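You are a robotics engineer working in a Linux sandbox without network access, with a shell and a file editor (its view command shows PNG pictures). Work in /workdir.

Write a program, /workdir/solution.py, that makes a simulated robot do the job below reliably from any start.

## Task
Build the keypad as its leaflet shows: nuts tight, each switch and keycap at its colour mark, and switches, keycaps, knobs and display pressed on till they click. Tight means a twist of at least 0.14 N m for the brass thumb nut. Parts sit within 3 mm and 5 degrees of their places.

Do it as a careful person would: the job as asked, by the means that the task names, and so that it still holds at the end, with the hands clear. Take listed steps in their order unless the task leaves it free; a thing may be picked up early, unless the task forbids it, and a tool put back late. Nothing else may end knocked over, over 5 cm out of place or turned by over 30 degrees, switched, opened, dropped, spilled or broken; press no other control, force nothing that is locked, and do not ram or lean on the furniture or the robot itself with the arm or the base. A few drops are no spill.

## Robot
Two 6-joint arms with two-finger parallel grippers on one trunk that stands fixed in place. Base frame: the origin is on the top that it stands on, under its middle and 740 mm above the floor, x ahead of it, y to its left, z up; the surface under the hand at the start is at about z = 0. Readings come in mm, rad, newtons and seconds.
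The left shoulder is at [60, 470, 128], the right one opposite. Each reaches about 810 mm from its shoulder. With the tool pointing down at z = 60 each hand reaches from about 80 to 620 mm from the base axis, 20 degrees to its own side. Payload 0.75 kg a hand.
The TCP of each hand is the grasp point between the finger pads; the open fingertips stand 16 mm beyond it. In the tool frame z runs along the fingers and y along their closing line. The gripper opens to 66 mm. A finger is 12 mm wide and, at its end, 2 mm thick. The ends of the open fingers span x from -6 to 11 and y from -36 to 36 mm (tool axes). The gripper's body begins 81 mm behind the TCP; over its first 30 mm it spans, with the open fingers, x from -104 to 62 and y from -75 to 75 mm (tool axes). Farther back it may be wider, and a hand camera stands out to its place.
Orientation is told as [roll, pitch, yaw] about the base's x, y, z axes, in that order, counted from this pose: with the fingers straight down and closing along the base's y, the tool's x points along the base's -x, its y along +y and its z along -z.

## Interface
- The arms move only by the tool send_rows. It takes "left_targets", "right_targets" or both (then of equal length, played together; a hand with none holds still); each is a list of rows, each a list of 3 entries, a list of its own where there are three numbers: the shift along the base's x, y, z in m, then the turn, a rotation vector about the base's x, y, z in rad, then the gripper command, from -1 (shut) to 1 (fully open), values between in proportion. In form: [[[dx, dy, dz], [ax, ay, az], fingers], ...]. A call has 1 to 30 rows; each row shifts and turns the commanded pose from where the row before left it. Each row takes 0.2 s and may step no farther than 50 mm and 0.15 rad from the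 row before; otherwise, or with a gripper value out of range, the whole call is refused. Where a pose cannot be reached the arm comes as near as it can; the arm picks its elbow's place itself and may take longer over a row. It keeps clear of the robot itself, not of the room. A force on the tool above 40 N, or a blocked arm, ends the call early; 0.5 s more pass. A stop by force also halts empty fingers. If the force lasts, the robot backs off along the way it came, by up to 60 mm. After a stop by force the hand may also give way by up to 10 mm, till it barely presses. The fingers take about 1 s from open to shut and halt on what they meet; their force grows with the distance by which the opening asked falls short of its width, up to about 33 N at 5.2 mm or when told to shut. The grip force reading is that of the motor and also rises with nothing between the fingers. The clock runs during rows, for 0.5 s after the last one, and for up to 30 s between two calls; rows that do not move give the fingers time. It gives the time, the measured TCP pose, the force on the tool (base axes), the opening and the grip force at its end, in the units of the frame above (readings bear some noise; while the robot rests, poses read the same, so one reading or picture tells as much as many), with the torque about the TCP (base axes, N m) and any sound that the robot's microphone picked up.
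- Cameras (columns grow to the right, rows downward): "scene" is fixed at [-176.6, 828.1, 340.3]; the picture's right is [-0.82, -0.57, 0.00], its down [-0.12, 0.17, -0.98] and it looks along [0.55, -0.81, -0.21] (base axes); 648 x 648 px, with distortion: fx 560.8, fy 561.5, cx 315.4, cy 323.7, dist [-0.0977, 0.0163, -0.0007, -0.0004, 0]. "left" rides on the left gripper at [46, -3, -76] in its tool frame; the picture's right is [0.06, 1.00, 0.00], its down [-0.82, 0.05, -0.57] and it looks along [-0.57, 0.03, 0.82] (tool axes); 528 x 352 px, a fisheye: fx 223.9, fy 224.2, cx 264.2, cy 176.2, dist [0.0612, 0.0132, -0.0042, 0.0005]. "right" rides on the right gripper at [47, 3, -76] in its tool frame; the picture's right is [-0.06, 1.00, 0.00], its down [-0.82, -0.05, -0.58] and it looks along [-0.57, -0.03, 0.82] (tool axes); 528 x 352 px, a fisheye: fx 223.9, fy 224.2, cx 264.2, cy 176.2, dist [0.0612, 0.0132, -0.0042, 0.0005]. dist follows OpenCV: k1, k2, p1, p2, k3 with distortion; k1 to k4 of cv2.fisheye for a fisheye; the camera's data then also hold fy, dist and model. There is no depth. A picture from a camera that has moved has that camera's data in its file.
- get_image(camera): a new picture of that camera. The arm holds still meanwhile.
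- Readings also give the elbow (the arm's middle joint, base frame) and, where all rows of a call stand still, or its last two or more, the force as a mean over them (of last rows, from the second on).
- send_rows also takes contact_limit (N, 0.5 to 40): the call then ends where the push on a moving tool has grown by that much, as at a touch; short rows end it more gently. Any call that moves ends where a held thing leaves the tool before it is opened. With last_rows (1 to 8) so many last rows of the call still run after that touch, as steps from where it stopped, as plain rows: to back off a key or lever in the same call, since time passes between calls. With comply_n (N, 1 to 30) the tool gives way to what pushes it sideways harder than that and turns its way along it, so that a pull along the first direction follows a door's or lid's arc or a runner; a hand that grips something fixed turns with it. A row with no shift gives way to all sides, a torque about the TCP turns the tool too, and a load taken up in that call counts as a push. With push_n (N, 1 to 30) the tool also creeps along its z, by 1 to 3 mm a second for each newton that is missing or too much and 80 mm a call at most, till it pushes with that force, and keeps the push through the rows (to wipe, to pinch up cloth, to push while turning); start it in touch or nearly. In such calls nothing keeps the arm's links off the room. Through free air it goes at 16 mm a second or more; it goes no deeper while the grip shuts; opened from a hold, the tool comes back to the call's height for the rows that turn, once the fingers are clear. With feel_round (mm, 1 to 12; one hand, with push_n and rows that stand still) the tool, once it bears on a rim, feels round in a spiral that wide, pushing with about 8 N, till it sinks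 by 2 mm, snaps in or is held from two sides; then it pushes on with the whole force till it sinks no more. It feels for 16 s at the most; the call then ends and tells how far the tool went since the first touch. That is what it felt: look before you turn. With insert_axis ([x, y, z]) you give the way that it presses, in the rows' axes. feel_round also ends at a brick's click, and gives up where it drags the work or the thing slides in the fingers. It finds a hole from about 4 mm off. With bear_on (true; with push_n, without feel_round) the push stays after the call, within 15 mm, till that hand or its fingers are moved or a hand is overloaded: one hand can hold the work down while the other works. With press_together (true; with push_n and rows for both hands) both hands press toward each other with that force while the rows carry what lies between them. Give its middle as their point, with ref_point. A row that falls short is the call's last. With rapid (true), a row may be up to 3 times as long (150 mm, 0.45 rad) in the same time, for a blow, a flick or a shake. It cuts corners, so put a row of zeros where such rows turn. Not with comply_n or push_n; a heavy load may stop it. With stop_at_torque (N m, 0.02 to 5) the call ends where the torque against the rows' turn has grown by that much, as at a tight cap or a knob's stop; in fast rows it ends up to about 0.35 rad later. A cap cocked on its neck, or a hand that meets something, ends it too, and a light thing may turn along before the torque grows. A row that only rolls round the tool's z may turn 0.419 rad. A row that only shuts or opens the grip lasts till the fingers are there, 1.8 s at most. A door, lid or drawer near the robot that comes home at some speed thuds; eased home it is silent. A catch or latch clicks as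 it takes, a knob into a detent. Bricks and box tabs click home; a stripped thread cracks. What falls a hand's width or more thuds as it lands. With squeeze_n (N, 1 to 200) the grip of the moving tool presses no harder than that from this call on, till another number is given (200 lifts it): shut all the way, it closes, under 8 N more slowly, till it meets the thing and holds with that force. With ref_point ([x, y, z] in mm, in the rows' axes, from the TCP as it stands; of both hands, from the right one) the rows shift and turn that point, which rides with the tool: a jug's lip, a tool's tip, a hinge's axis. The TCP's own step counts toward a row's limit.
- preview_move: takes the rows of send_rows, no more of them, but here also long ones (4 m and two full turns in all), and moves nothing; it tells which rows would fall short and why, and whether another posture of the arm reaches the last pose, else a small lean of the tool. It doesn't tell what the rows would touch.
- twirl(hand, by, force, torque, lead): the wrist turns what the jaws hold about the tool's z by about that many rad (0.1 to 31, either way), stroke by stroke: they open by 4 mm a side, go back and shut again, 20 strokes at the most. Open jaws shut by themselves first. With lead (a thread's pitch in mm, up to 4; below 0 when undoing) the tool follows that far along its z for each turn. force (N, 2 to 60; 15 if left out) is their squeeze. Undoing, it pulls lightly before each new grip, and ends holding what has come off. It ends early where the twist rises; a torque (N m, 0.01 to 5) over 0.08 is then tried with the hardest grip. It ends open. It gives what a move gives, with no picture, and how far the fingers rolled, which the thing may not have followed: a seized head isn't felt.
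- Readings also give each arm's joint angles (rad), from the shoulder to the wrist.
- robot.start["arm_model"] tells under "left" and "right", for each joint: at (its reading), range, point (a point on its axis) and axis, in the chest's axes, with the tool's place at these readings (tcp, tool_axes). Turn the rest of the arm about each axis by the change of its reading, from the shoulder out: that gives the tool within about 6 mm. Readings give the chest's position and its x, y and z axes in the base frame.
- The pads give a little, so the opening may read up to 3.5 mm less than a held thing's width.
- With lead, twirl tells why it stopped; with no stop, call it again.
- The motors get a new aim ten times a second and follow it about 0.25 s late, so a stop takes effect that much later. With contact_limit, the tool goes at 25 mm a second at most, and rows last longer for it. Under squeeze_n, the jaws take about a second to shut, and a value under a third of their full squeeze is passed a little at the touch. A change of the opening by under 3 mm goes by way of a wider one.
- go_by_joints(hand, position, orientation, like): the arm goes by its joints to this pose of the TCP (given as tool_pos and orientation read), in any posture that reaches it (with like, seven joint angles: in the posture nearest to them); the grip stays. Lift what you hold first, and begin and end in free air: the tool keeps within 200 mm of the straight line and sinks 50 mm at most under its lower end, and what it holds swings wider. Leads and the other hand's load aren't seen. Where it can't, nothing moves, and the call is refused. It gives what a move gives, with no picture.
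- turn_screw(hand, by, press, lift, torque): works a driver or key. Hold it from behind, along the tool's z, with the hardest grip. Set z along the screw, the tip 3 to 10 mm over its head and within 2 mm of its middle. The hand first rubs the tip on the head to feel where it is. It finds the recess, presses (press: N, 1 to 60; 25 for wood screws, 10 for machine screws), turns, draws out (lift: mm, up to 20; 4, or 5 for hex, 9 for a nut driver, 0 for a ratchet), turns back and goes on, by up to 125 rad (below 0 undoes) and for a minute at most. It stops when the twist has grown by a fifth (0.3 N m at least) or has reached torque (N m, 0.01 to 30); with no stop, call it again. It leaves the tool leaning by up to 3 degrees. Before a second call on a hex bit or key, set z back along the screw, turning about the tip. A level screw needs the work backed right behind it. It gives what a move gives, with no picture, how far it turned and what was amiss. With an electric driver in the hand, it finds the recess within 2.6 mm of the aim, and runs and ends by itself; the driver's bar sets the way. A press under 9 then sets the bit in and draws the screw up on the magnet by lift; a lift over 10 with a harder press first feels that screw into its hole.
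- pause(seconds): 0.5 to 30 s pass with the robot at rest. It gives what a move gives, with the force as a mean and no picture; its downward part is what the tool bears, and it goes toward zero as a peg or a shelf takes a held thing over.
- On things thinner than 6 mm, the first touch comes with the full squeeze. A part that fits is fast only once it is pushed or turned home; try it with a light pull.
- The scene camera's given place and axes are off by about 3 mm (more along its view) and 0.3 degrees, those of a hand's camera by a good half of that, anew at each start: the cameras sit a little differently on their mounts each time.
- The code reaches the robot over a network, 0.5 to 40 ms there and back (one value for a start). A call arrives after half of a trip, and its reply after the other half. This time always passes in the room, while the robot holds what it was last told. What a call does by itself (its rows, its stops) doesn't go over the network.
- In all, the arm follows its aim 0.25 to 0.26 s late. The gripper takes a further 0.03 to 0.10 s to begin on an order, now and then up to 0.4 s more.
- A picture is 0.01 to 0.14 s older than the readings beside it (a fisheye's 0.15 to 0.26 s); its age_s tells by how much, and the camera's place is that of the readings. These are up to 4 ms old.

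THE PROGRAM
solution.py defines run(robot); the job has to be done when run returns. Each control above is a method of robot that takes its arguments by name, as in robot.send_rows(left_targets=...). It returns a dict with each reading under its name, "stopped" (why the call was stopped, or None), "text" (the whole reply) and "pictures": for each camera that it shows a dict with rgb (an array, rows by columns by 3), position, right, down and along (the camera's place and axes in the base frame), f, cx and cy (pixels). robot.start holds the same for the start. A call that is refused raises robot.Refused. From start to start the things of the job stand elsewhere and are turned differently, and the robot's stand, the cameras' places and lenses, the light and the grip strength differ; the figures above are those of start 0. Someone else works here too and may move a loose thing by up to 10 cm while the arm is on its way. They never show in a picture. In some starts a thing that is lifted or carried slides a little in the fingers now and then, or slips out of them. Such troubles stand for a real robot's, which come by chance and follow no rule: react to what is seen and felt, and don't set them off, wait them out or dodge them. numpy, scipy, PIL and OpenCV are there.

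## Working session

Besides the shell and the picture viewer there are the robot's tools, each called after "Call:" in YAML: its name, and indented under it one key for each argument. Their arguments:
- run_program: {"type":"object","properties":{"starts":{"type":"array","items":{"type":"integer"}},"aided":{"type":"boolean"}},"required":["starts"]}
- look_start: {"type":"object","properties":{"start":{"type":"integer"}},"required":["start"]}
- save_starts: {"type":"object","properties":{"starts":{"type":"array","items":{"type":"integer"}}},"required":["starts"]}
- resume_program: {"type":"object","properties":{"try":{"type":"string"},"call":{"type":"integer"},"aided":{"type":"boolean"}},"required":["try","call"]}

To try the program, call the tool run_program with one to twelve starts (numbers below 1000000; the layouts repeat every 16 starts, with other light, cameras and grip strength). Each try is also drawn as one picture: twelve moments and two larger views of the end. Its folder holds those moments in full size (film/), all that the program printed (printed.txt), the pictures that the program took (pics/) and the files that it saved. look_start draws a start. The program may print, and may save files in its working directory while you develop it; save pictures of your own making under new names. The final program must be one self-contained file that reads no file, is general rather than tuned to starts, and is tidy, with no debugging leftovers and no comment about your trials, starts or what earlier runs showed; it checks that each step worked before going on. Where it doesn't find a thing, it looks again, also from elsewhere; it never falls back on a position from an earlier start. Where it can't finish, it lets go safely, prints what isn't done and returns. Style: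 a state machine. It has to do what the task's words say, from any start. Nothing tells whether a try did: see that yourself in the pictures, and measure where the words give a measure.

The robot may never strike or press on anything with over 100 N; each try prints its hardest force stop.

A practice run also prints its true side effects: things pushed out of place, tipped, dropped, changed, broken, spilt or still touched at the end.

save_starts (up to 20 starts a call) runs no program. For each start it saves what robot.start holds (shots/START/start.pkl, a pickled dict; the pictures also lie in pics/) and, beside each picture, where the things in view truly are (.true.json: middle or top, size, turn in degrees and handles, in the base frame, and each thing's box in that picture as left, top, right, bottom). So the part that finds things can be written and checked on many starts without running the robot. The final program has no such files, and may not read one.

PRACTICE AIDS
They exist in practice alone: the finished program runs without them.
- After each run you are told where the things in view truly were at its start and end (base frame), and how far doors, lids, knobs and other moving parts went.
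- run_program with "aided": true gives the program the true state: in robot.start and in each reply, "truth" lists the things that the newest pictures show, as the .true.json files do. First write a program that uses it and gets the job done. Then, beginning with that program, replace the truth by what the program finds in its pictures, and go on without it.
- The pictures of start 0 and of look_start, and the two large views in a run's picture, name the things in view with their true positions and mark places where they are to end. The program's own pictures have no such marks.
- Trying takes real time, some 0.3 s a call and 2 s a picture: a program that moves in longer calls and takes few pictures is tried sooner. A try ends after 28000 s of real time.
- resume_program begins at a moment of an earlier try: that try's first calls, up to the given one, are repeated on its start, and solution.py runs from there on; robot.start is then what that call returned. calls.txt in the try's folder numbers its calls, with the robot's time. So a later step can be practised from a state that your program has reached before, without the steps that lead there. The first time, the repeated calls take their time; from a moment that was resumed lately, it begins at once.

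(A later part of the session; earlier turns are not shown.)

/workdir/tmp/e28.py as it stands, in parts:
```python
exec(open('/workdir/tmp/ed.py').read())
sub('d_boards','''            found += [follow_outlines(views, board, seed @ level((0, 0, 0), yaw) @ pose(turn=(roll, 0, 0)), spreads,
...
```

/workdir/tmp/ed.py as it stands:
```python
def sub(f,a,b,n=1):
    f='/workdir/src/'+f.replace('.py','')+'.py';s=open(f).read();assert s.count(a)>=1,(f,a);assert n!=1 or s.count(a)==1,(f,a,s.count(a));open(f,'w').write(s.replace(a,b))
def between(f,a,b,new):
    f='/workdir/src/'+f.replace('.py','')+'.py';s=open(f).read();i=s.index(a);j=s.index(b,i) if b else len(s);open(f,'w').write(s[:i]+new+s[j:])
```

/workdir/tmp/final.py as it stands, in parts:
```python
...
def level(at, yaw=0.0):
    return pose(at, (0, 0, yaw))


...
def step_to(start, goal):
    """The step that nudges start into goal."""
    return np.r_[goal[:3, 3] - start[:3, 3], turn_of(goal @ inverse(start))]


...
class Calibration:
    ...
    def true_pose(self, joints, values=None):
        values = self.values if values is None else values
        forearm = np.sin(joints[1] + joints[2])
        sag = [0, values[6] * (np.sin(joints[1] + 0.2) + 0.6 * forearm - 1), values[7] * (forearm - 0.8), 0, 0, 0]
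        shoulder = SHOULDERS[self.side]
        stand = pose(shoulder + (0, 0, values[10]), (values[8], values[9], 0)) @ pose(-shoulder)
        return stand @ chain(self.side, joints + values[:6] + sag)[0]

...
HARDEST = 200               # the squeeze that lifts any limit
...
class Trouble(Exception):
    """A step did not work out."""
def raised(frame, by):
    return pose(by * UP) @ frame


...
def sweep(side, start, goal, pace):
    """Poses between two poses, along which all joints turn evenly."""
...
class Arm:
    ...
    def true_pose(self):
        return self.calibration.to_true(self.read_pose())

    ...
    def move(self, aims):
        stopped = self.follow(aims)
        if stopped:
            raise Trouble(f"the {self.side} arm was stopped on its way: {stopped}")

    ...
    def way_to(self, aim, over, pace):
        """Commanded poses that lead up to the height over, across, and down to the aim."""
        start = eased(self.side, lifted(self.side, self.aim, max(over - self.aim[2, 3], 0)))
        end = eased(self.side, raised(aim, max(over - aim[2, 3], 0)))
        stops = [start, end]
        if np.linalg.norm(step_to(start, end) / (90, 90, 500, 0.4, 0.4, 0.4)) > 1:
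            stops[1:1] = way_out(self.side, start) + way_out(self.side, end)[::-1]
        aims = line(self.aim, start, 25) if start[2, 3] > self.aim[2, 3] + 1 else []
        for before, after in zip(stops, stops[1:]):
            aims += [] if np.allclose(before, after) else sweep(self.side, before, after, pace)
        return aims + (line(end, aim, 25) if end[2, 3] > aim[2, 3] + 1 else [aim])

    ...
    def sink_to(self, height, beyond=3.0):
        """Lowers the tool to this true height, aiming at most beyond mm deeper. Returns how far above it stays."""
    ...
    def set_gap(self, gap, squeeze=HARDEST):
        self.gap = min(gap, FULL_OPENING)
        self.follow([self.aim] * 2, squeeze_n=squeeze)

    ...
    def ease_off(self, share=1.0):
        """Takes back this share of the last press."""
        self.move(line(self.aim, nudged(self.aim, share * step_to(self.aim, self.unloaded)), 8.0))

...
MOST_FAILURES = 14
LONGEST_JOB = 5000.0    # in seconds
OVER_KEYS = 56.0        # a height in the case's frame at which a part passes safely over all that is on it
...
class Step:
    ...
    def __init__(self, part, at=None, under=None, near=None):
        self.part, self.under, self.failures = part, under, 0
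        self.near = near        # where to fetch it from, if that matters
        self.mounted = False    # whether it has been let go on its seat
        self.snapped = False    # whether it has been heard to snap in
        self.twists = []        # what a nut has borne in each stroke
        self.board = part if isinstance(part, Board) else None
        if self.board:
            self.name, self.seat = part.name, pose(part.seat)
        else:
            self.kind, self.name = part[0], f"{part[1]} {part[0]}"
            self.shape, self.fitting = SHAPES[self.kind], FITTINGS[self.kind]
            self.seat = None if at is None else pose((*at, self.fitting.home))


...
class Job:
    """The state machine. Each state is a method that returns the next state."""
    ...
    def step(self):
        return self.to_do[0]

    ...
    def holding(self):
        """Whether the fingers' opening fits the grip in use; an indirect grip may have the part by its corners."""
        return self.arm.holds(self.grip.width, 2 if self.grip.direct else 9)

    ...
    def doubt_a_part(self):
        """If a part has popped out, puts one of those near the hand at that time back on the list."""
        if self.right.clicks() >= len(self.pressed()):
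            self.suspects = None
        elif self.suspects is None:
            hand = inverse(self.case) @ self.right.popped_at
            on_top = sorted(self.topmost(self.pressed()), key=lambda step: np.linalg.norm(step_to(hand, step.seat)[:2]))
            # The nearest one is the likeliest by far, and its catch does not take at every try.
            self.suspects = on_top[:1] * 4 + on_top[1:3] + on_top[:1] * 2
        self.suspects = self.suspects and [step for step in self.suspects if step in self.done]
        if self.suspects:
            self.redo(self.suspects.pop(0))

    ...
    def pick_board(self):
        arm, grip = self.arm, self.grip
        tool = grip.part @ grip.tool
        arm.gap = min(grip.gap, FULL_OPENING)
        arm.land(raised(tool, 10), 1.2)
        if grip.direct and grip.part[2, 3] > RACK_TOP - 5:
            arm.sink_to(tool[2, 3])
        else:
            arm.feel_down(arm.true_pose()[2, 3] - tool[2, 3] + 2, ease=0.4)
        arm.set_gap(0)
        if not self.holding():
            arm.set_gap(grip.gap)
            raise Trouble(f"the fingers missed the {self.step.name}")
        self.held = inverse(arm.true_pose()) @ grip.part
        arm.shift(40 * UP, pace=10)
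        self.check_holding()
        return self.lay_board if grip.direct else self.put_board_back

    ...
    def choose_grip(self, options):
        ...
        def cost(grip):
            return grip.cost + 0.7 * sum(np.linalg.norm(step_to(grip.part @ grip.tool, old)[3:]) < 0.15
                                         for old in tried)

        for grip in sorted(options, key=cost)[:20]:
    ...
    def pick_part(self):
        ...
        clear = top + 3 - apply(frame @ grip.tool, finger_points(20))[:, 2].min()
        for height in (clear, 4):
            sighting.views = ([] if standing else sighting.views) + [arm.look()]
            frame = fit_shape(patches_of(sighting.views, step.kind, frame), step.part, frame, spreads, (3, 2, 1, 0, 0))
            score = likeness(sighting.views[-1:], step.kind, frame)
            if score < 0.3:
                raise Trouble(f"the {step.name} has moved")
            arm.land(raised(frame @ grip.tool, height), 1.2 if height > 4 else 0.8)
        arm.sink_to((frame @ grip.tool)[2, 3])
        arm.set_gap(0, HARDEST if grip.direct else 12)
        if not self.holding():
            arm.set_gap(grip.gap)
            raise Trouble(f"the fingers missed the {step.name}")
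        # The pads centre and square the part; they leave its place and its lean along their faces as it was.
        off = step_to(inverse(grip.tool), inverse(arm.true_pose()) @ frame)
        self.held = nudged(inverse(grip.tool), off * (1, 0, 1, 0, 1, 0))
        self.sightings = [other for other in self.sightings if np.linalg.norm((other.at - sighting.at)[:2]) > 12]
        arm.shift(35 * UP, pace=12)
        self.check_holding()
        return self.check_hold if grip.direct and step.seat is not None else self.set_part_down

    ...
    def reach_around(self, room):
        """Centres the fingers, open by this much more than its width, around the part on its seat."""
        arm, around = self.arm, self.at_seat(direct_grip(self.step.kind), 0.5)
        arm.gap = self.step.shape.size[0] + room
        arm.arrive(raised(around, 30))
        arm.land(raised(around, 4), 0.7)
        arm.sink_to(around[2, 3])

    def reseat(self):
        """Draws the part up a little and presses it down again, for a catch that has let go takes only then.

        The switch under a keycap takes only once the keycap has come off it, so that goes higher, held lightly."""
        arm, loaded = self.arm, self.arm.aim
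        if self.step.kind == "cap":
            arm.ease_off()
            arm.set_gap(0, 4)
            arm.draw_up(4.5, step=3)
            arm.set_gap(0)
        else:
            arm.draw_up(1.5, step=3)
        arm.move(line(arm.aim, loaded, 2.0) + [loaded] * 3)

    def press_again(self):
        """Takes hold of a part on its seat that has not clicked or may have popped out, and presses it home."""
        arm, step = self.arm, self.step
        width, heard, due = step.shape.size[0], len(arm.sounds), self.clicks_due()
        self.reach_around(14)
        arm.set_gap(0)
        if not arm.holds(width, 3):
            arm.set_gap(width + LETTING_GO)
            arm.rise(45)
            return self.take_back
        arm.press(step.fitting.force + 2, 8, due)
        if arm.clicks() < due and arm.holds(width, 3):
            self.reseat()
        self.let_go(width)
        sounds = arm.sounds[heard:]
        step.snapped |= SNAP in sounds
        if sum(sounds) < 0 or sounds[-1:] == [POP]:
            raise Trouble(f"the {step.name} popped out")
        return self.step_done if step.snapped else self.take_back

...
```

```bash
cd /workdir; cat src/o_plan.py; cat tmp/r3.py; cat tmp/build.py
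```

```text
# ---------------------------------------------------------------- choosing grips and places

# For each kind of part: how high above its underside the fingertips take it; the height of its underside in the
# case's frame where it first meets its seat, where it has surely found it and where it is home; the hardest push.
Fitting = namedtuple("Fitting", "tips entry found home force")
FITTINGS = {"nut": Fitting(4, STUD_TOP, 20, 16.6, 0), "switch": Fitting(7.5, 16.6, 14.3, 11.6, 16),
            "cap": Fitting(3.5, 26.6, 21.3, 22.6, 14), "display": Fitting(3, 15.6, 13.8, 11.6, 16),
            "knob": Fitting(4, 30.5, 26, 20, 18)}
TIGHT = 0.14            # the twist of a tight nut, in N m
NUT_OFF_MIDDLE = 2.5    # a nut is held nearer to the tool's axis than the middle of the fingertips is
LETTING_GO = 20         # how much wider than a part the fingers open, so that they do not brush it on their way up
STUD_GAP = 34           # how far they open around a stud or the nut on it
# A finger's cross-sections, each as z, its back and its front along x, and its thickness; and points that fill it.
FINGER_CUTS = np.array([(-35, -20, 20.5, 40), (-22, -15.4, 17.5, 19), (16.2, -1.4, 8.5, 2)])
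FINGER = np.array([(x, y, z) for z in np.linspace(-35, 16.2, 10)
                   for back, front, thick in [[np.interp(z, FINGER_CUTS[:, 0], column) for column in FINGER_CUTS.T[1:]]]
                   for x, y in product(np.linspace(back, front, 4), np.linspace(0, thick, 3))])
# part is the pose of the part, tool that of the tool in the part's frame; direct grips are fit for mounting it.
Grip = namedtuple("Grip", "cost part tool width gap direct")
# end is -1 or 1 along the case, grip the tool's pose in the case's frame, way the poses that the case goes through.
Drag = namedtuple("Drag", "worth side end grip way")


def clearance(points, boxes):
    """How far the points stay from the table and from boxes, each a pose and two corners; below 0 inside."""
    least = points[:, 2].min()
    for frame, (low, high) in boxes:
        local = (points - frame[:3, 3]) @ frame[:3, :3]
        beyond = np.maximum(low - local, local - high)
        least = min(least, np.min(np.linalg.norm(np.maximum(beyond, 0), axis=1) + np.minimum(beyond.max(axis=1), 0)))
    return least


def finger_points(gap):
    """Points all over the fingers, in the tool's frame."""
    return np.vstack([(FINGER + (0, gap / 2, 0)) * (1, sign, 1) for sign in (1, -1)])


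def crowding(tool, gap, boxes):
    """The cost of the fingers and the gripper's body coming near to other things."""
    return shortfall([clearance(apply(tool, finger_points(gap)), boxes) / 2.2,
                      clearance(apply(tool, GRIPPER_BODY), boxes) / 12])


def direct_grip(kind):
    """The tool pose, in a small part's frame, that is fit for mounting it."""
    tool = grip_pose(FITTINGS[kind].tips * UP, (kind == "display") * np.pi / 2)
    return tool @ pose((NUT_OFF_MIDDLE * (kind == "nut"), 0, 0))


def grips(side, kind, frame, boxes):
    """The ways to take hold of a small part, one for each way that the hand can point."""
    shape, options, middle = SHAPES[kind], [], apply(frame, SHAPES[kind].middle)
    boxes = [box for box in boxes
             if clearance(middle[None] + 30 * UP, [box]) < 40 or clearance(middle[None], [box]) < 80]
    if not shape.period and tilt_of(frame) > 0.1:
        frame = frame @ level((0, 0, 0), np.arctan2(-frame[2, 0], frame[2, 1]))

    def rated(cost, part, tool, width, direct, wider=0.0):
        if (part @ tool)[2, 2] > -0.6:
            return []
        cost += 2 * strain(side, part @ tool) + 2 * abs((part @ tool)[2, 1])
        return [Grip(cost + crowding(part @ tool, width + wider + room, boxes) + extra, part, tool, width,
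                     width + wider + room, direct)
                for room, extra in ((15, 0), (7, 0.4)) if cost < 7]

    def best_depth(cost, part, tool, width, wider):
        """tool has its TCP in the part's middle. A part that has to turn between the fingers is taken low down."""
        tool = tool @ pose(-TIPS)
        sunk = [(depth, pose(-depth * part[2, :3]) @ tool) for depth in (3, 1.5)] if wider > 3 else [
            (depth, tool @ pose(depth * UP)) for depth in (3, 1, -1, -3)]
        found = [grip for depth, tool in sunk for grip in rated(cost - depth / 8, part, tool, width, False, wider)]
        return sorted(found, key=first)[:1]

    # Close to the arm's foot the hand cannot always square up to the part.
    skews = (0, 0.3, -0.3, 0.6, -0.6) if beside_feet(middle) < 85 else (0,)
    for quarter in np.arange(0, 3.99, 1 if shape.period else 1 / 3):
        lengthwise = kind == "display" and quarter % 2 == 1
        part = frame @ level((0, 0, 0), (quarter - lengthwise) * np.pi / 2)
        width = shape.size[0 if lengthwise else 1]
        if tilt_of(frame) < 0.12 and lengthwise == (kind == "display"):
            options += sorted(rated(0, part, direct_grip(kind), width, True), key=first)[:1]
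        for skew, lean in product(skews, np.radians(range(-150, 151, 10))):
            tool = nudged(grip_pose(shape.middle, lengthwise * np.pi / 2, lean) @ pose(TIPS),
                          np.r_[0, 0, 0, skew * part[2, :3]])
            options += best_depth(1 + abs(lean) + abs(skew), part, tool, width, 14 * abs(skew))
    # Where a part is hemmed in, any grip from above will do that gets it out.
    yaws = np.arange(24) * np.pi / 12
    spans = [(apply(frame, shape.corners) - middle) @ (-np.sin(yaw), np.cos(yaw), 0) for yaw in yaws]
    least = min(np.ptp(span) for span in spans)
    for (yaw, span), lean in product(zip(yaws, spans), (0, 0.35, -0.35)):
        tool = grip_pose(middle, yaw, lean) @ pose(TIPS + (0, (span.max() + span.min()) / 2, 0))
        wider = np.ptp(span) - least
        if wider < 8:
            options += best_depth(4 + abs(lean) + wider / 5, frame, inverse(frame) @ tool, least, wider)
    return options


def setting_down(side, kind, held, at, boxes):
    """The tool pose that sets a held part down on this point as nearly upright as the arm can."""
    options = []
    for yaw, lean in product(np.arange(12) * np.pi / 6, np.arange(-0.85, 0.66, 0.05)):
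        tool = grip_pose(at, yaw, lean)
        lowest = min(SHAPES[kind].lowest(tool @ held), apply(tool, finger_points(20))[:, 2].min())
        tool = raised(tool, at[2] - lowest)
        cost = 3 * tilt_of(tool @ held) + strain(side, tool) + strain(side, raised(tool, 60))
        options.append((cost + shortfall([clearance(apply(tool, GRIPPER_BODY), boxes) / 15]), tool))
    return min(options, key=first)[1]


def board_grips():
    """The tool poses that hold a board by its long edges, with the nearer hole in the camera's view."""
    return [grip_pose((-32 * np.cos(yaw), 0, -1.5), yaw) for yaw in (0, np.pi)]


def board_view(frame, tool):
    """The tool pose from which to look at a board that is taken or laid down with this grip."""
    return raised(frame @ tool @ pose((40, 0, 0)), 42)


def by_header(tool):
    """The same grip, moved onto the header of the circuit board."""
    return pose(HEADER.mean(axis=0) - 3.5 * UP - apply(tool, TIPS)) @ tool


def footprint(board, frame):
    return apply(frame, square(*board.size[:2]))


def awkwardness(case, boards_left, mat):
    """How badly the case lies for the arms that have to work on it."""
    ends = apply(case, [(x, y + CIRCUIT.seat[1], 0) for x, y in ENCODERS])
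    room = [(575 - reach_of("right", ends).max()) / 35, (ends[:, 0].min() - 150) / 40, (440 - ends[:, 0].max()) / 30,
            (min(inside(mat, corner) for corner in footprint(CASE, case)) + 15) / 20]
    if boards_left:
        room.append((575 - reach_of("left", apply(case, [(0, 0, 0), (0, STUD_Y, 0)])).max()) / 30)
    return shortfall(room)


def beside_case(case, points):
    """How far points lie outside the case, seen from above."""
    local = (np.reshape(points, (-1, 3)) - case[:3, 3]) @ case[:3, :2]
    return np.linalg.norm(np.maximum(np.abs(local) - CASE.size[:2] / 2, 0), axis=1)


def dragged(case, end, goal):
    """The poses that the case goes through as the stud at one end (-1 or 1) is lifted and led to its goal.

    The feet at the other end trail behind it, like the wheel of a barrow."""
    stud, feet = (end * STUD_X[1], STUD_Y, 0), (-end * 110, 0, 0)
    frames = [level(case[:3, 3], yaw_of(case))]
    start = apply(frames[0], stud)
    stop = np.r_[apply(goal, stud)[:2], start[2]]
    for at in np.linspace(start, stop, 2 + int(np.linalg.norm(stop - start) / 8))[1:]:
        before, after = (complex(*(point - apply(frames[-1], feet))[:2]) for point in (apply(frames[-1], stud), at))
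        frames.append(level(at, yaw_of(frames[-1]) + np.angle(after / before)) @ pose(-np.array(stud)))
    return frames


def next_drag(case, goal, mat, top, boxes, side_in_use):
    """The drag that brings the case nearest to its goal, or None; top is the height from which the studs stand free.

    An end whose feet are off the mat comes first, or they would catch on its edge."""
    options = []
    for side, end, yaw, lean in product(SHOULDERS, (-1, 1), np.arange(12) * np.pi / 6, (0, 0.3, -0.3, 0.5, -0.5)):
        grip = grip_pose((end * STUD_X[1], STUD_Y, top + 5 * abs(lean)), yaw, lean)

        def within_reach(frame):
            return span_of(side, frame @ grip) < 612 and strain(side, eased(side, frame @ grip, 585)) < 1

        way = list(takewhile(within_reach, dragged(case, end, goal))) if within_reach(case) else []
        if len(way) > 2:
            overhang = 25 - min(inside(mat, corner) for corner in apply(case, square(0, 40, 0, (end * 110, 0))))
            ease = 4 * (side == side_in_use) + 2 * abs(np.cos(yaw)) + 0.5 * end * np.cos(yaw) - 10 * abs(lean)
            ease -= 3 * min(strain(side, case @ grip), 2) + 20 * crowding(case @ raised(grip, 3), STUD_GAP, boxes)
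            options.append(Drag(len(way) + np.interp(overhang, (0, 20, 30), (0, 10, 60)) + ease, side, end, grip, way))
    return max(options, key=first, default=None)


def in_the_way(way, goal, points):
    """Which small parts, given by their middles, the case would touch on this way or crowd at its goal."""
    return (np.min([beside_case(frame, points) for frame in way], axis=0) < 22) | (beside_case(goal, points) < 32)


def place_for_case(case, boards_left, mat, boards, parts):
    """A pose for the case that the arms reach well and that keeps clear of boards and parts, given as points."""
    options = []
    for x, y, yaw in product(range(250, 371, 10), range(-110, 41, 10), np.radians(range(-60, 61, 10))):
        goal = level((x, y, case[2, 3]), yaw_of(case) + wrap(yaw - yaw_of(case), np.pi))
        way = np.linalg.norm(step_to(case, goal) * (1, 1, 0, 0, 0, 100))
        near_boards = shortfall(beside_case(goal, boards).min(initial=100) / 15 - 0.5)
        options.append((awkwardness(goal, boards_left, mat) + near_boards + way / 3000, goal))
    options = [(cost + 0.15 * in_the_way(line(case, goal, 20), goal, parts).sum(), goal)
               for cost, goal in sorted(options, key=first)[:100]]
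    return min(options, key=first)[1]
exec(open('/workdir/tmp/rp.py').read())
P={n:T for n,t,T,f in pics(187)}
def ortho(T): T=T.copy();T[:3,:3]=Rotation.from_matrix(T[:3,:3]).as_matrix();return T
a=Arm.__new__(Arm);a.side='right';a.aim=raised(ortho(P[1204]),31);c,g,mat=calib(187);case=level((328.2,-19.4,10),np.radians(146.3))
for T in a.way_to(raised(ortho(P[1211]),32),100,40.): print(apply(inverse(case)@c.to_true(T),TIPS).round(),end=' ')
"""python3 tmp/build.py [out]: concatenates src into one file and checks it."""
import glob,sys,ast,builtins,re,symtable
out=sys.argv[1] if len(sys.argv)>1 else '/workdir/tmp/final.py'
s=''.join(l for f in sorted(glob.glob('/workdir/src/[a-y]_*.py')) for l in open(f) if not l.rstrip().endswith('#dbg'))
open(out,'w').write(s);T=symtable.symtable(s,out,'exec');G={x.get_name() for x in T.get_symbols() if x.is_assigned() or x.is_imported() or x.is_namespace()}
used=set()
def walk(t):
    for x in t.get_symbols():
        if x.is_referenced() and (x.is_global() or t is T):
            used.add(x.get_name())
            if x.get_name() not in G and not hasattr(builtins,x.get_name()): print('UNDEFINED',x.get_name(),'in',t.get_name())
        if t.get_type()=='function' and x.is_local() and not x.is_referenced() and not x.is_parameter() and x.get_name()!='_' and not any(x.get_name() in [y.get_name() for y in c.get_symbols()] for c in t.get_children()): print('unused local',x.get_name(),'in',t.get_name())
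    for c in t.get_children(): walk(c)
walk(T);print('unused globals',sorted(G-used-{'run'}))
tree=ast.parse(s);attrs={n.attr for n in ast.walk(tree) if isinstance(n,ast.Attribute) and isinstance(n.ctx,ast.Load)}
stored={n.attr for n in ast.walk(tree) if isinstance(n,ast.Attribute) and isinstance(n.ctx,ast.Store)}
meth={m.name for c in tree.body if isinstance(c,ast.ClassDef) for m in c.body if isinstance(m,ast.FunctionDef)}
print('unused methods',sorted(m for m in meth-attrs if not m.startswith('__')),'unused attributes',sorted(stored-attrs))
own={n.attr for n in ast.walk(tree) if isinstance(n,ast.Attribute) and isinstance(n.ctx,ast.Load) and (isinstance(n.value,ast.Name) and n.value.id in('self','arm','step','sighting','view') or isinstance(n.value,ast.Attribute) and n.value.attr in('arm','step'))}
print('unknown attributes',sorted(own-meth-stored))
print(len(s.split('\n')),'lines; over 125:',[i+1 for i,l in enumerate(s.split('\n')) if len(l)>125])
```

```bash
cd /workdir; for s in 177 179 180 181 182 183 184 185 187 188 190 191; do echo "== $s"; cat runs/036_start$s/printed.txt | cut -c1-150 | head -40; tail -1 runs/036_start$s/calls.txt | cut -c1-100; done
```

```text
== 177
the brass nut has borne 0.20 N m
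the brass nut has borne 0.26 N m
the keypad is built
1103 2064.0 s send_rows
== 179
trouble in lay_board: the switch plate did not go over the studs
the brass nut has borne 0.21 N m
the brass nut has borne 0.20 N m
trouble in pick_part: the white switch has moved
trouble in find_part: the white switch is not where it had been
trouble in press_part: the white switch did not go in
the keypad is built
1188 2214.1 s send_rows
== 180
the brass nut has borne 0.23 N m
trouble in tighten_nut: the nut is not tight yet
the brass nut has borne 0.17 N m
trouble in check_hold: the right arm was stopped on its way: stopped in row 18 (right hand): the held thing left the tool; the commanded pose is now t
the blue switch slipped out of the fingers
trouble in find_part: the yellow switch had to be searched for anew
trouble in press_part: the red cap did not go in
trouble in press_part: the red cap did not go in
trouble in check_hold: the right arm was stopped on its way: stopped in row 4 (right hand): the held thing left the tool; the commanded pose is now th
the red cap slipped out of the fingers
trouble in press_part: the white cap did not go in
the keypad is built
1464 2840.9 s send_rows
== 181
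the brass nut has borne 0.26 N m
the brass nut has borne 0.23 N m
the keypad is built
926 1689.0 s send_rows
== 182
the brass nut has borne 0.27 N m
the brass nut has borne 0.26 N m
trouble in check_hold: the right arm was stopped on its way: stopped in row 3 (right hand): the held thing left the tool; the commanded pose is now th
the red switch slipped out of the fingers
trouble in align_part: the right arm was stopped on its way: stopped in row 11 (right hand): the held thing left the tool; the commanded pose is now t
the blue switch slipped out of the fingers
trouble in check_hold: the right arm was stopped on its way: stopped in row 20 (right hand): the held thing left the tool; the commanded pose is now t
the brown cap slipped out of the fingers
trouble in pick_part: the right arm was stopped on its way: stopped in row 3 (right hand): the force on the tool passed its limit at 41 N (the reading
trouble in pick_part: the right arm was stopped on its way: stopped in row 3 (right hand): the force on the tool passed its limit at 41 N (the reading
trouble in pick_part: the right arm was stopped on its way: stopped in row 3 (right hand): the force on the tool passed its limit at 42 N (the reading
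trouble in pick_part: the fingers missed the purple display
the keypad is built
1173 2176.2 s send_rows
== 183
the brass nut has borne 0.26 N m
the brass nut has borne 0.18 N m
trouble in check_hold: the right arm was stopped on its way: stopped in row 5 (right hand): the held thing left the tool; the commanded pose is now th
the yellow switch slipped out of the fingers
the keypad is built
1133 2071.9 s send_rows
== 184
the brass nut has borne 0.25 N m
the brass nut has borne 0.17 N m
trouble in align_part: the right arm was stopped on its way: stopped in row 4 (right hand): the held thing left the tool; the commanded pose is now th
the green switch slipped out of the fingers
trouble in find_part: the green switch is not where it had been
trouble in check_hold: the right arm was stopped on its way: stopped in row 16 (right hand): the held thing left the tool; the commanded pose is now t
the white cap slipped out of the fingers
trouble in pick_part: the white cap is no longer in the hand
the white cap slipped out of the fingers
trouble in press_part: the white cap did not go in
the keypad is built
1363 2717.1 s send_rows
== 185
the brass nut has borne 0.28 N m
the brass nut has borne 0.22 N m
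trouble in check_hold: the right arm was stopped on its way: stopped in row 7 (right hand): the held thing left the tool; the commanded pose is now th
the blue switch slipped out of the fingers
the keypad is built
1046 1992.3 s send_rows
== 187
the brass nut has borne 0.19 N m
trouble in prove_nut: the nut did not stop the stroke
the brass nut has borne 0.24 N m
trouble in align_part: the right arm was stopped on its way: stopped in row 5 (right hand): the held thing left the tool; the commanded pose is now th
the blue cap slipped out of the fingers
trouble in align_part: the right arm was stopped on its way: stopped in row 13 (right hand): the held thing left the tool; the commanded pose is now t
the yellow cap slipped out of the fingers
trouble in press_again: the yellow switch popped out
trouble in press_again: the green cap popped out
trouble in press_part: the purple display did not go in
trouble in press_part: the purple display did not go in
the blue cap could not be made out on its seat
not done: a part that popped out and did not click again
1794 3299.2 s send_rows
== 188
trouble in lay_board: the case was not where it had been
the brass nut has borne 0.23 N m
the brass nut has borne 0.23 N m
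trouble in align_part: the right arm was stopped on its way: stopped in row 12 (right hand): the held thing left the tool; the commanded pose is now t
the white switch slipped out of the fingers
trouble in pick_part: the white switch is no longer in the hand
the white switch slipped out of the fingers
trouble in align_part: the right arm was stopped on its way: stopped in row 6 (right hand): the held thing left the tool; the commanded pose is now th
the brown cap slipped out of the fingers
trouble in find_part: the brown cap had to be searched for anew
the keypad is built
1241 2523.6 s send_rows
== 190
the brass nut has borne 0.22 N m
the brass nut has borne 0.20 N m
trouble in check_hold: the right arm was stopped on its way: stopped in row 5 (right hand): the held thing left the tool; the commanded pose is now th
the blue switch slipped out of the fingers
trouble in pick_part: the white switch is no longer in the hand
the white switch slipped out of the fingers
not done: a part that popped out and did not click again
1544 2907.7 s send_rows
== 191
the brass nut has borne 0.24 N m
the brass nut has borne 0.19 N m
trouble in pick_part: the fingers missed the brown switch
trouble in find_part: the brown switch is not where it had been
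trouble in align_part: the right arm was stopped on its way: stopped in row 9 (right hand): the held thing left the tool; the commanded pose is now th
the brown switch slipped out of the fingers
trouble in find_part: the brown switch is not where it had been
trouble in find_part: the brown switch is not where it had been
trouble in find_part: the brown switch is not where it had been
trouble in find_part: the brown switch had to be searched for anew
trouble in pick_part: the fingers missed the brown switch
trouble in pick_part: the fingers missed the brown switch
trouble in find_part: the brown switch had to be searched for anew
trouble in pick_part: the fingers missed the brown switch
trouble in align_part: the right arm was stopped on its way: stopped in row 13 (right hand): the held thing left the tool; the commanded pose is now t
the green switch slipped out of the fingers
trouble in check_hold: the right arm was stopped on its way: stopped in row 13 (right hand): the held thing left the tool; the commanded pose is now t
the white cap slipped out of the fingers
trouble in find_part: the brown switch had to be searched for anew
trouble in find_part: the brown switch had to be searched for anew
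trouble in find_part: the brown switch had to be searched for anew
trouble in find_part: the brown switch had to be searched for anew
trouble in find_part: the brown switch had to be searched for anew
not done: brown switch, brown cap
1642 3545.5 s send_rows
```

```bash
cd /workdir; cp -r src tmp/src_ctx19a; python3 - <<'EOF'
exec(open('/workdir/tmp/ed.py').read())
sub('m_arm','''        for before, after in zip(stops, stops[1:]):
            aims += [] if np.allclose(before, after) else sweep(self.side, before, after, pace)
''','''        lowest = min(start[2, 3], end[2, 3])    # joints that turn evenly may let the hand dip between two stops
        for before, after in zip(stops, stops[1:]):
            swept = [] if np.allclose(before, after) else sweep(self.side, before, after, pace)
            aims += [raised(frame, max(lowest - frame[2, 3], 0)) for frame in swept]
''')
sub('p_job','LONGEST_JOB = 5000.0','LONGEST_JOB = 3800.0')
sub('p_job','''        self.twists = []        # what a nut has borne in each stroke
''','''        self.twists = []        # what a nut has borne in each stroke
        self.missed = []        # the closing lines of the fingers each time they have missed it since they last held it
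        self.presses = 0        # how often it has been pressed again
''')
sub('p_job','''on_top[:1] * 4 + on_top[1:3] + on_top[:1] * 2''','''on_top[:1] * 4 + on_top[1:3] + on_top[:1] * 3''')
sub('p_job','''            return grip.cost + 0.7 * sum(np.linalg.norm(step_to(grip.part @ grip.tool, old)[3:]) < 0.15
                                         for old in tried)
''','''            tool = grip.part @ grip.tool
            return (grip.cost + 0.7 * sum(np.linalg.norm(step_to(tool, old)[3:]) < 0.15 for old in tried)
                    + 2.5 * sum(abs(tool[:3, 1] @ closing) > 0.9 for closing in self.step.missed[1:]))
''')
sub('p_job','''        arm.sink_to((frame @ grip.tool)[2, 3])
        arm.set_gap(0, HARDEST if grip.direct else 12)
        if not self.holding():
            arm.set_gap(grip.gap)
            raise Trouble(f"the fingers missed the {step.name}")
''','''        arm.sink_to((frame @ grip.tool)[2, 3] - (0 if grip.direct else min(1.5 * len(step.missed), 3)))
        arm.set_gap(0, HARDEST if grip.direct else 12 + 6 * len(step.missed))
        step.missed = [] if self.holding() else step.missed + [arm.true_pose()[:3, 1]]
        if step.missed:
            arm.set_gap(grip.gap)
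            raise Trouble(f"the fingers missed the {step.name}")
''')
sub('p_job','''        The switch under a keycap takes only once the keycap has come off it, so that goes higher, held lightly."""
        arm, loaded = self.arm, self.arm.aim
        if self.step.kind == "cap":
            arm.ease_off()
''','''        The switch under a keycap takes only once the keycap has come off it, so that goes higher, held lightly.
        A keycap that stays on time after time is first worked loose."""
        arm, loaded = self.arm, self.arm.aim
        if self.step.kind == "cap":
            if self.step.presses > 4:
                arm.move([loaded @ level((0, 0, 0), 0.14 * np.sin(phase)) for phase in np.linspace(0, 2 * np.pi, 17)])
            arm.ease_off()
''')
sub('p_job','''        self.reach_around(14)
        arm.set_gap(0)
''','''        step.presses += 1
        self.reach_around(14)
        arm.set_gap(0)
''')
EOF
python3 tmp/build.py /workdir/tmp/final.py; awk 'length>120' tmp/final.py; cat tmp/rp.py | head -20; cat tmp/tl.py; grep -n "force on the tool" runs/036_start182/printed.txt | cut -c1-500
```

```text
unused local colour in align_views
unused local usable in align_views
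unused local trial_cameras in along
unused local trial_points in along
unused local trial in misses
unused local spreads in locate
unused local seed in locate
unused local roll in locate
unused local group in __init__
unused local ring in clear_views
unused local shape in patches_of
unused local shape in likeness
unused local fingers in rows
unused local lowest in way_to
unused local camera in look_at
unused local lift in move_case
unused local taken_for in find_part
unused local seat in at_seat
unused globals ['FINGER_CUTS']
unused methods [] unused attributes []
unknown attributes ['SPREADS']
2743 lines; over 125: []
import sys,os,pickle;A=sys.argv;sys.argv=['x'];exec(open('/workdir/tmp/tl.py').read());sys.argv=A
np.set_printoptions(precision=2,suppress=True,linewidth=200)
def ps(F): return '%s %s'%(F[:3,3].round(1),np.degrees(Rotation.from_matrix(F[:3,:3]).as_euler('xyz')).round(1))
def pic(s,n):
    f=f'/workdir/runs/036_start{s}/pics/{n:03d}_right';p=json.load(open(f+'.json'));p['rgb']=cv2.imread(f+'.png')[...,::-1].copy();return p
def calib(s):
    f=f'/workdir/tmp/cal_{s}.pkl';c=Calibration('right')
    if not os.path.exists(f):
        V=[View(pic(s,n),c,66.) for n,*_ in pics(s)[1:17]];fit_mount(c,V);g=white_balance(V)
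        for v in V: v.refresh(g)
        align_views(c,V,COLOUR_HEIGHTS['right'])
        for v in V: v.refresh(g)
        pickle.dump((c.values,c.mount,c.blur,g,find_mat(V)),open(f,'wb'))
    c.values,c.mount,c.blur,g,mat=pickle.load(open(f,'rb'));return c,g,mat
import glob,json,sys,numpy as np
g={};exec(open('/workdir/tmp/solution_B.py').read(),g);globals().update(g)
CASES={187:((316,-42),155),190:((316,-9),154),191:((311,-32),-44),182:((307,1),-29)}
def pics(s):
    calls={int(l.split()[0]):float(l.split()[1]) for l in open(f'/workdir/runs/036_start{s}/calls.txt')}
    out=[]
    for f in glob.glob(f'/workdir/runs/036_start{s}/pics/*right.json'):
        n=int(f.split('/')[-1].split('_')[0]);p=json.load(open(f))
        C=pose(p['position']);C[:3,:3]=np.array([p[k] for k in('right','down','along')]).T
        T=C@inverse(MOUNTS['right']);out.append((n,calls.get(n,0),T,f))
    return sorted(out,key=first)
if __name__=='__main__' or True:
  if len(sys.argv)>2:
    s=int(sys.argv[1]);a=int(sys.argv[2]);b=int(sys.argv[3]);at,yaw=CASES[s];K=level((*at,10),np.radians(yaw));L=[]
    for n,t,T,f in pics(s):
        if a<=n<=b:
            p=apply(inverse(K)@T,TIPS);q=apply(T,TIPS)
            L.append('#%d t%.0f '%(n,t)+('K(%.0f,%.0f,%.0f)'%tuple(p) if abs(p[1])<45 and abs(p[0])<135 else '(%.0f,%.0f,%.0f)'%tuple(q)))
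    print(' | '.join(L))
9:trouble in pick_part: the right arm was stopped on its way: stopped in row 3 (right hand): the force on the tool passed its limit at 41 N (the readings are from after the stop); the commanded pose is now the measured one
10:trouble in pick_part: the right arm was stopped on its way: stopped in row 3 (right hand): the force on the tool passed its limit at 41 N (the readings are from after the stop); the commanded pose is now the measured one
11:trouble in pick_part: the right arm was stopped on its way: stopped in row 3 (right hand): the force on the tool passed its limit at 42 N (the readings are from after the stop); the commanded pose is now the measured one
```

```bash
cd /workdir; (timeout 280 python3 tmp/mock_tidy.py 3 > tmp/mock3.txt 2>&1 &) ; echo old; python3 tmp/r3.py; echo; echo new; sed 's#solution_B.py#final.py#' tmp/tl.py > tmp/tl2.py; sed 's#tl.py#tl2.py#' tmp/rp.py > tmp/rp2.py; sed 's#rp.py#rp2.py#' tmp/r3.py > tmp/r4.py; python3 tmp/r4.py
```

```text
old
[ 77. -90.  61.] [ 77. -90.  77.] [ 47. -74.  68.] [ 21. -55.  59.] [ -3. -34.  52.] [-24. -11.  47.] [-41.  12.  43.] [-55.  36.  42.] [-66.  61.  42.] [-75.  85.  43.] [-81. 108.  47.] [-85. 131.  53.] [-87. 153.  61.] [-88. 174.  70.] [-87. 193.  81.] [-87. 193.  73.] 
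new
[ 77. -90.  61.] [ 77. -90.  77.] [ 47. -74.  76.] [ 21. -55.  76.] [ -3. -34.  76.] [-24. -11.  76.] [-41.  12.  76.] [-55.  36.  76.] [-66.  61.  76.] [-75.  85.  77.] [-81. 109.  77.] [-85. 131.  78.] [-87. 153.  79.] [-88. 174.  80.] [-87. 193.  81.] [-87. 193.  73.] 
```

```bash
cd /workdir; cat > tmp/r5.py <<'EOF'
import numpy as np
g={};exec(open('/workdir/tmp/final.py').read(),g);globals().update(g)
class R:
    class Refused(Exception): pass
    def __init__(s):
        s.start={f'{h}_{k}':v for h in('left','right') for k,v in dict(tool_pos=[320,-40,50.],orientation=[0,0,0.4],opening=17.,contact_force=[0,0,0]).items()};s.start.update(text='',stopped=None,time=0)
    def send_rows(s,right_targets,**o):
        print(len(right_targets),o,np.round([r[1][2] for r in right_targets],3),np.round(sum(r[0][2] for r in right_targets)*1000,1))
        s.start['right_tool_pos']=list(np.array(s.start['right_tool_pos'])+1000*np.sum([r[0] for r in right_targets],0));return s.start
j=Job(R());j.arm=j.right;j.to_do=[s for s in j.to_do if not s.board and s.kind=='cap'];j.step.presses=5;j.reseat()
EOF
python3 tmp/r5.py; for i in $(seq 1 150); do pgrep -f mock_tidy.py >/dev/null || break; sleep 1; done; tail -20 tmp/mock3.txt | cut -c1-160
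```

```text
17 {} [ 0.    -0.054 -0.045 -0.03  -0.011  0.011  0.03   0.045  0.054  0.054
  0.045  0.03   0.011 -0.011 -0.03  -0.045 -0.054] 0.0
1 {} [0.] 0.0
2 {'squeeze_n': 4} [0. 0.] 0.0
3 {} [0. 0. 0.] 3.0
3 {} [0. 0. 0.] 3.0
2 {'squeeze_n': 200} [0. 0.] 0.0
6 {} [0. 0. 0. 0. 0. 0.] -6.0
trouble in find_board: the switch plate is not where it had been
trouble in prove_nut: the nut did not stop the stroke
trouble in prove_nut: the nut did not stop the stroke
trouble in prove_nut: the nut did not stop the stroke
trouble in prove_nut: the nut did not stop the stroke
the brass nut has borne 0.27 N m
trouble in pick_part: the brass nut is no longer in the hand
trouble in tighten_nut: the nut is not tight yet
the brass nut has borne 0.25 N m
trouble in press_part: the red switch did not go in
trouble in press_part: the red switch did not go in
trouble in press_part: the red cap did not go in
trouble in press_part: the purple display did not go in
the red cap could not be made out on its seat
the keypad is built
```

```bash
cd /workdir; python3 tmp/build.py /workdir/solution.py | grep -v "unused local"; cp solution.py tmp/solution_C.py; cp -r src tmp/src_ctx19b; python3 -c "import solution"
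```

```text
unused globals ['FINGER_CUTS']
unused methods [] unused attributes []
unknown attributes ['SPREADS']
2743 lines; over 125: []
```

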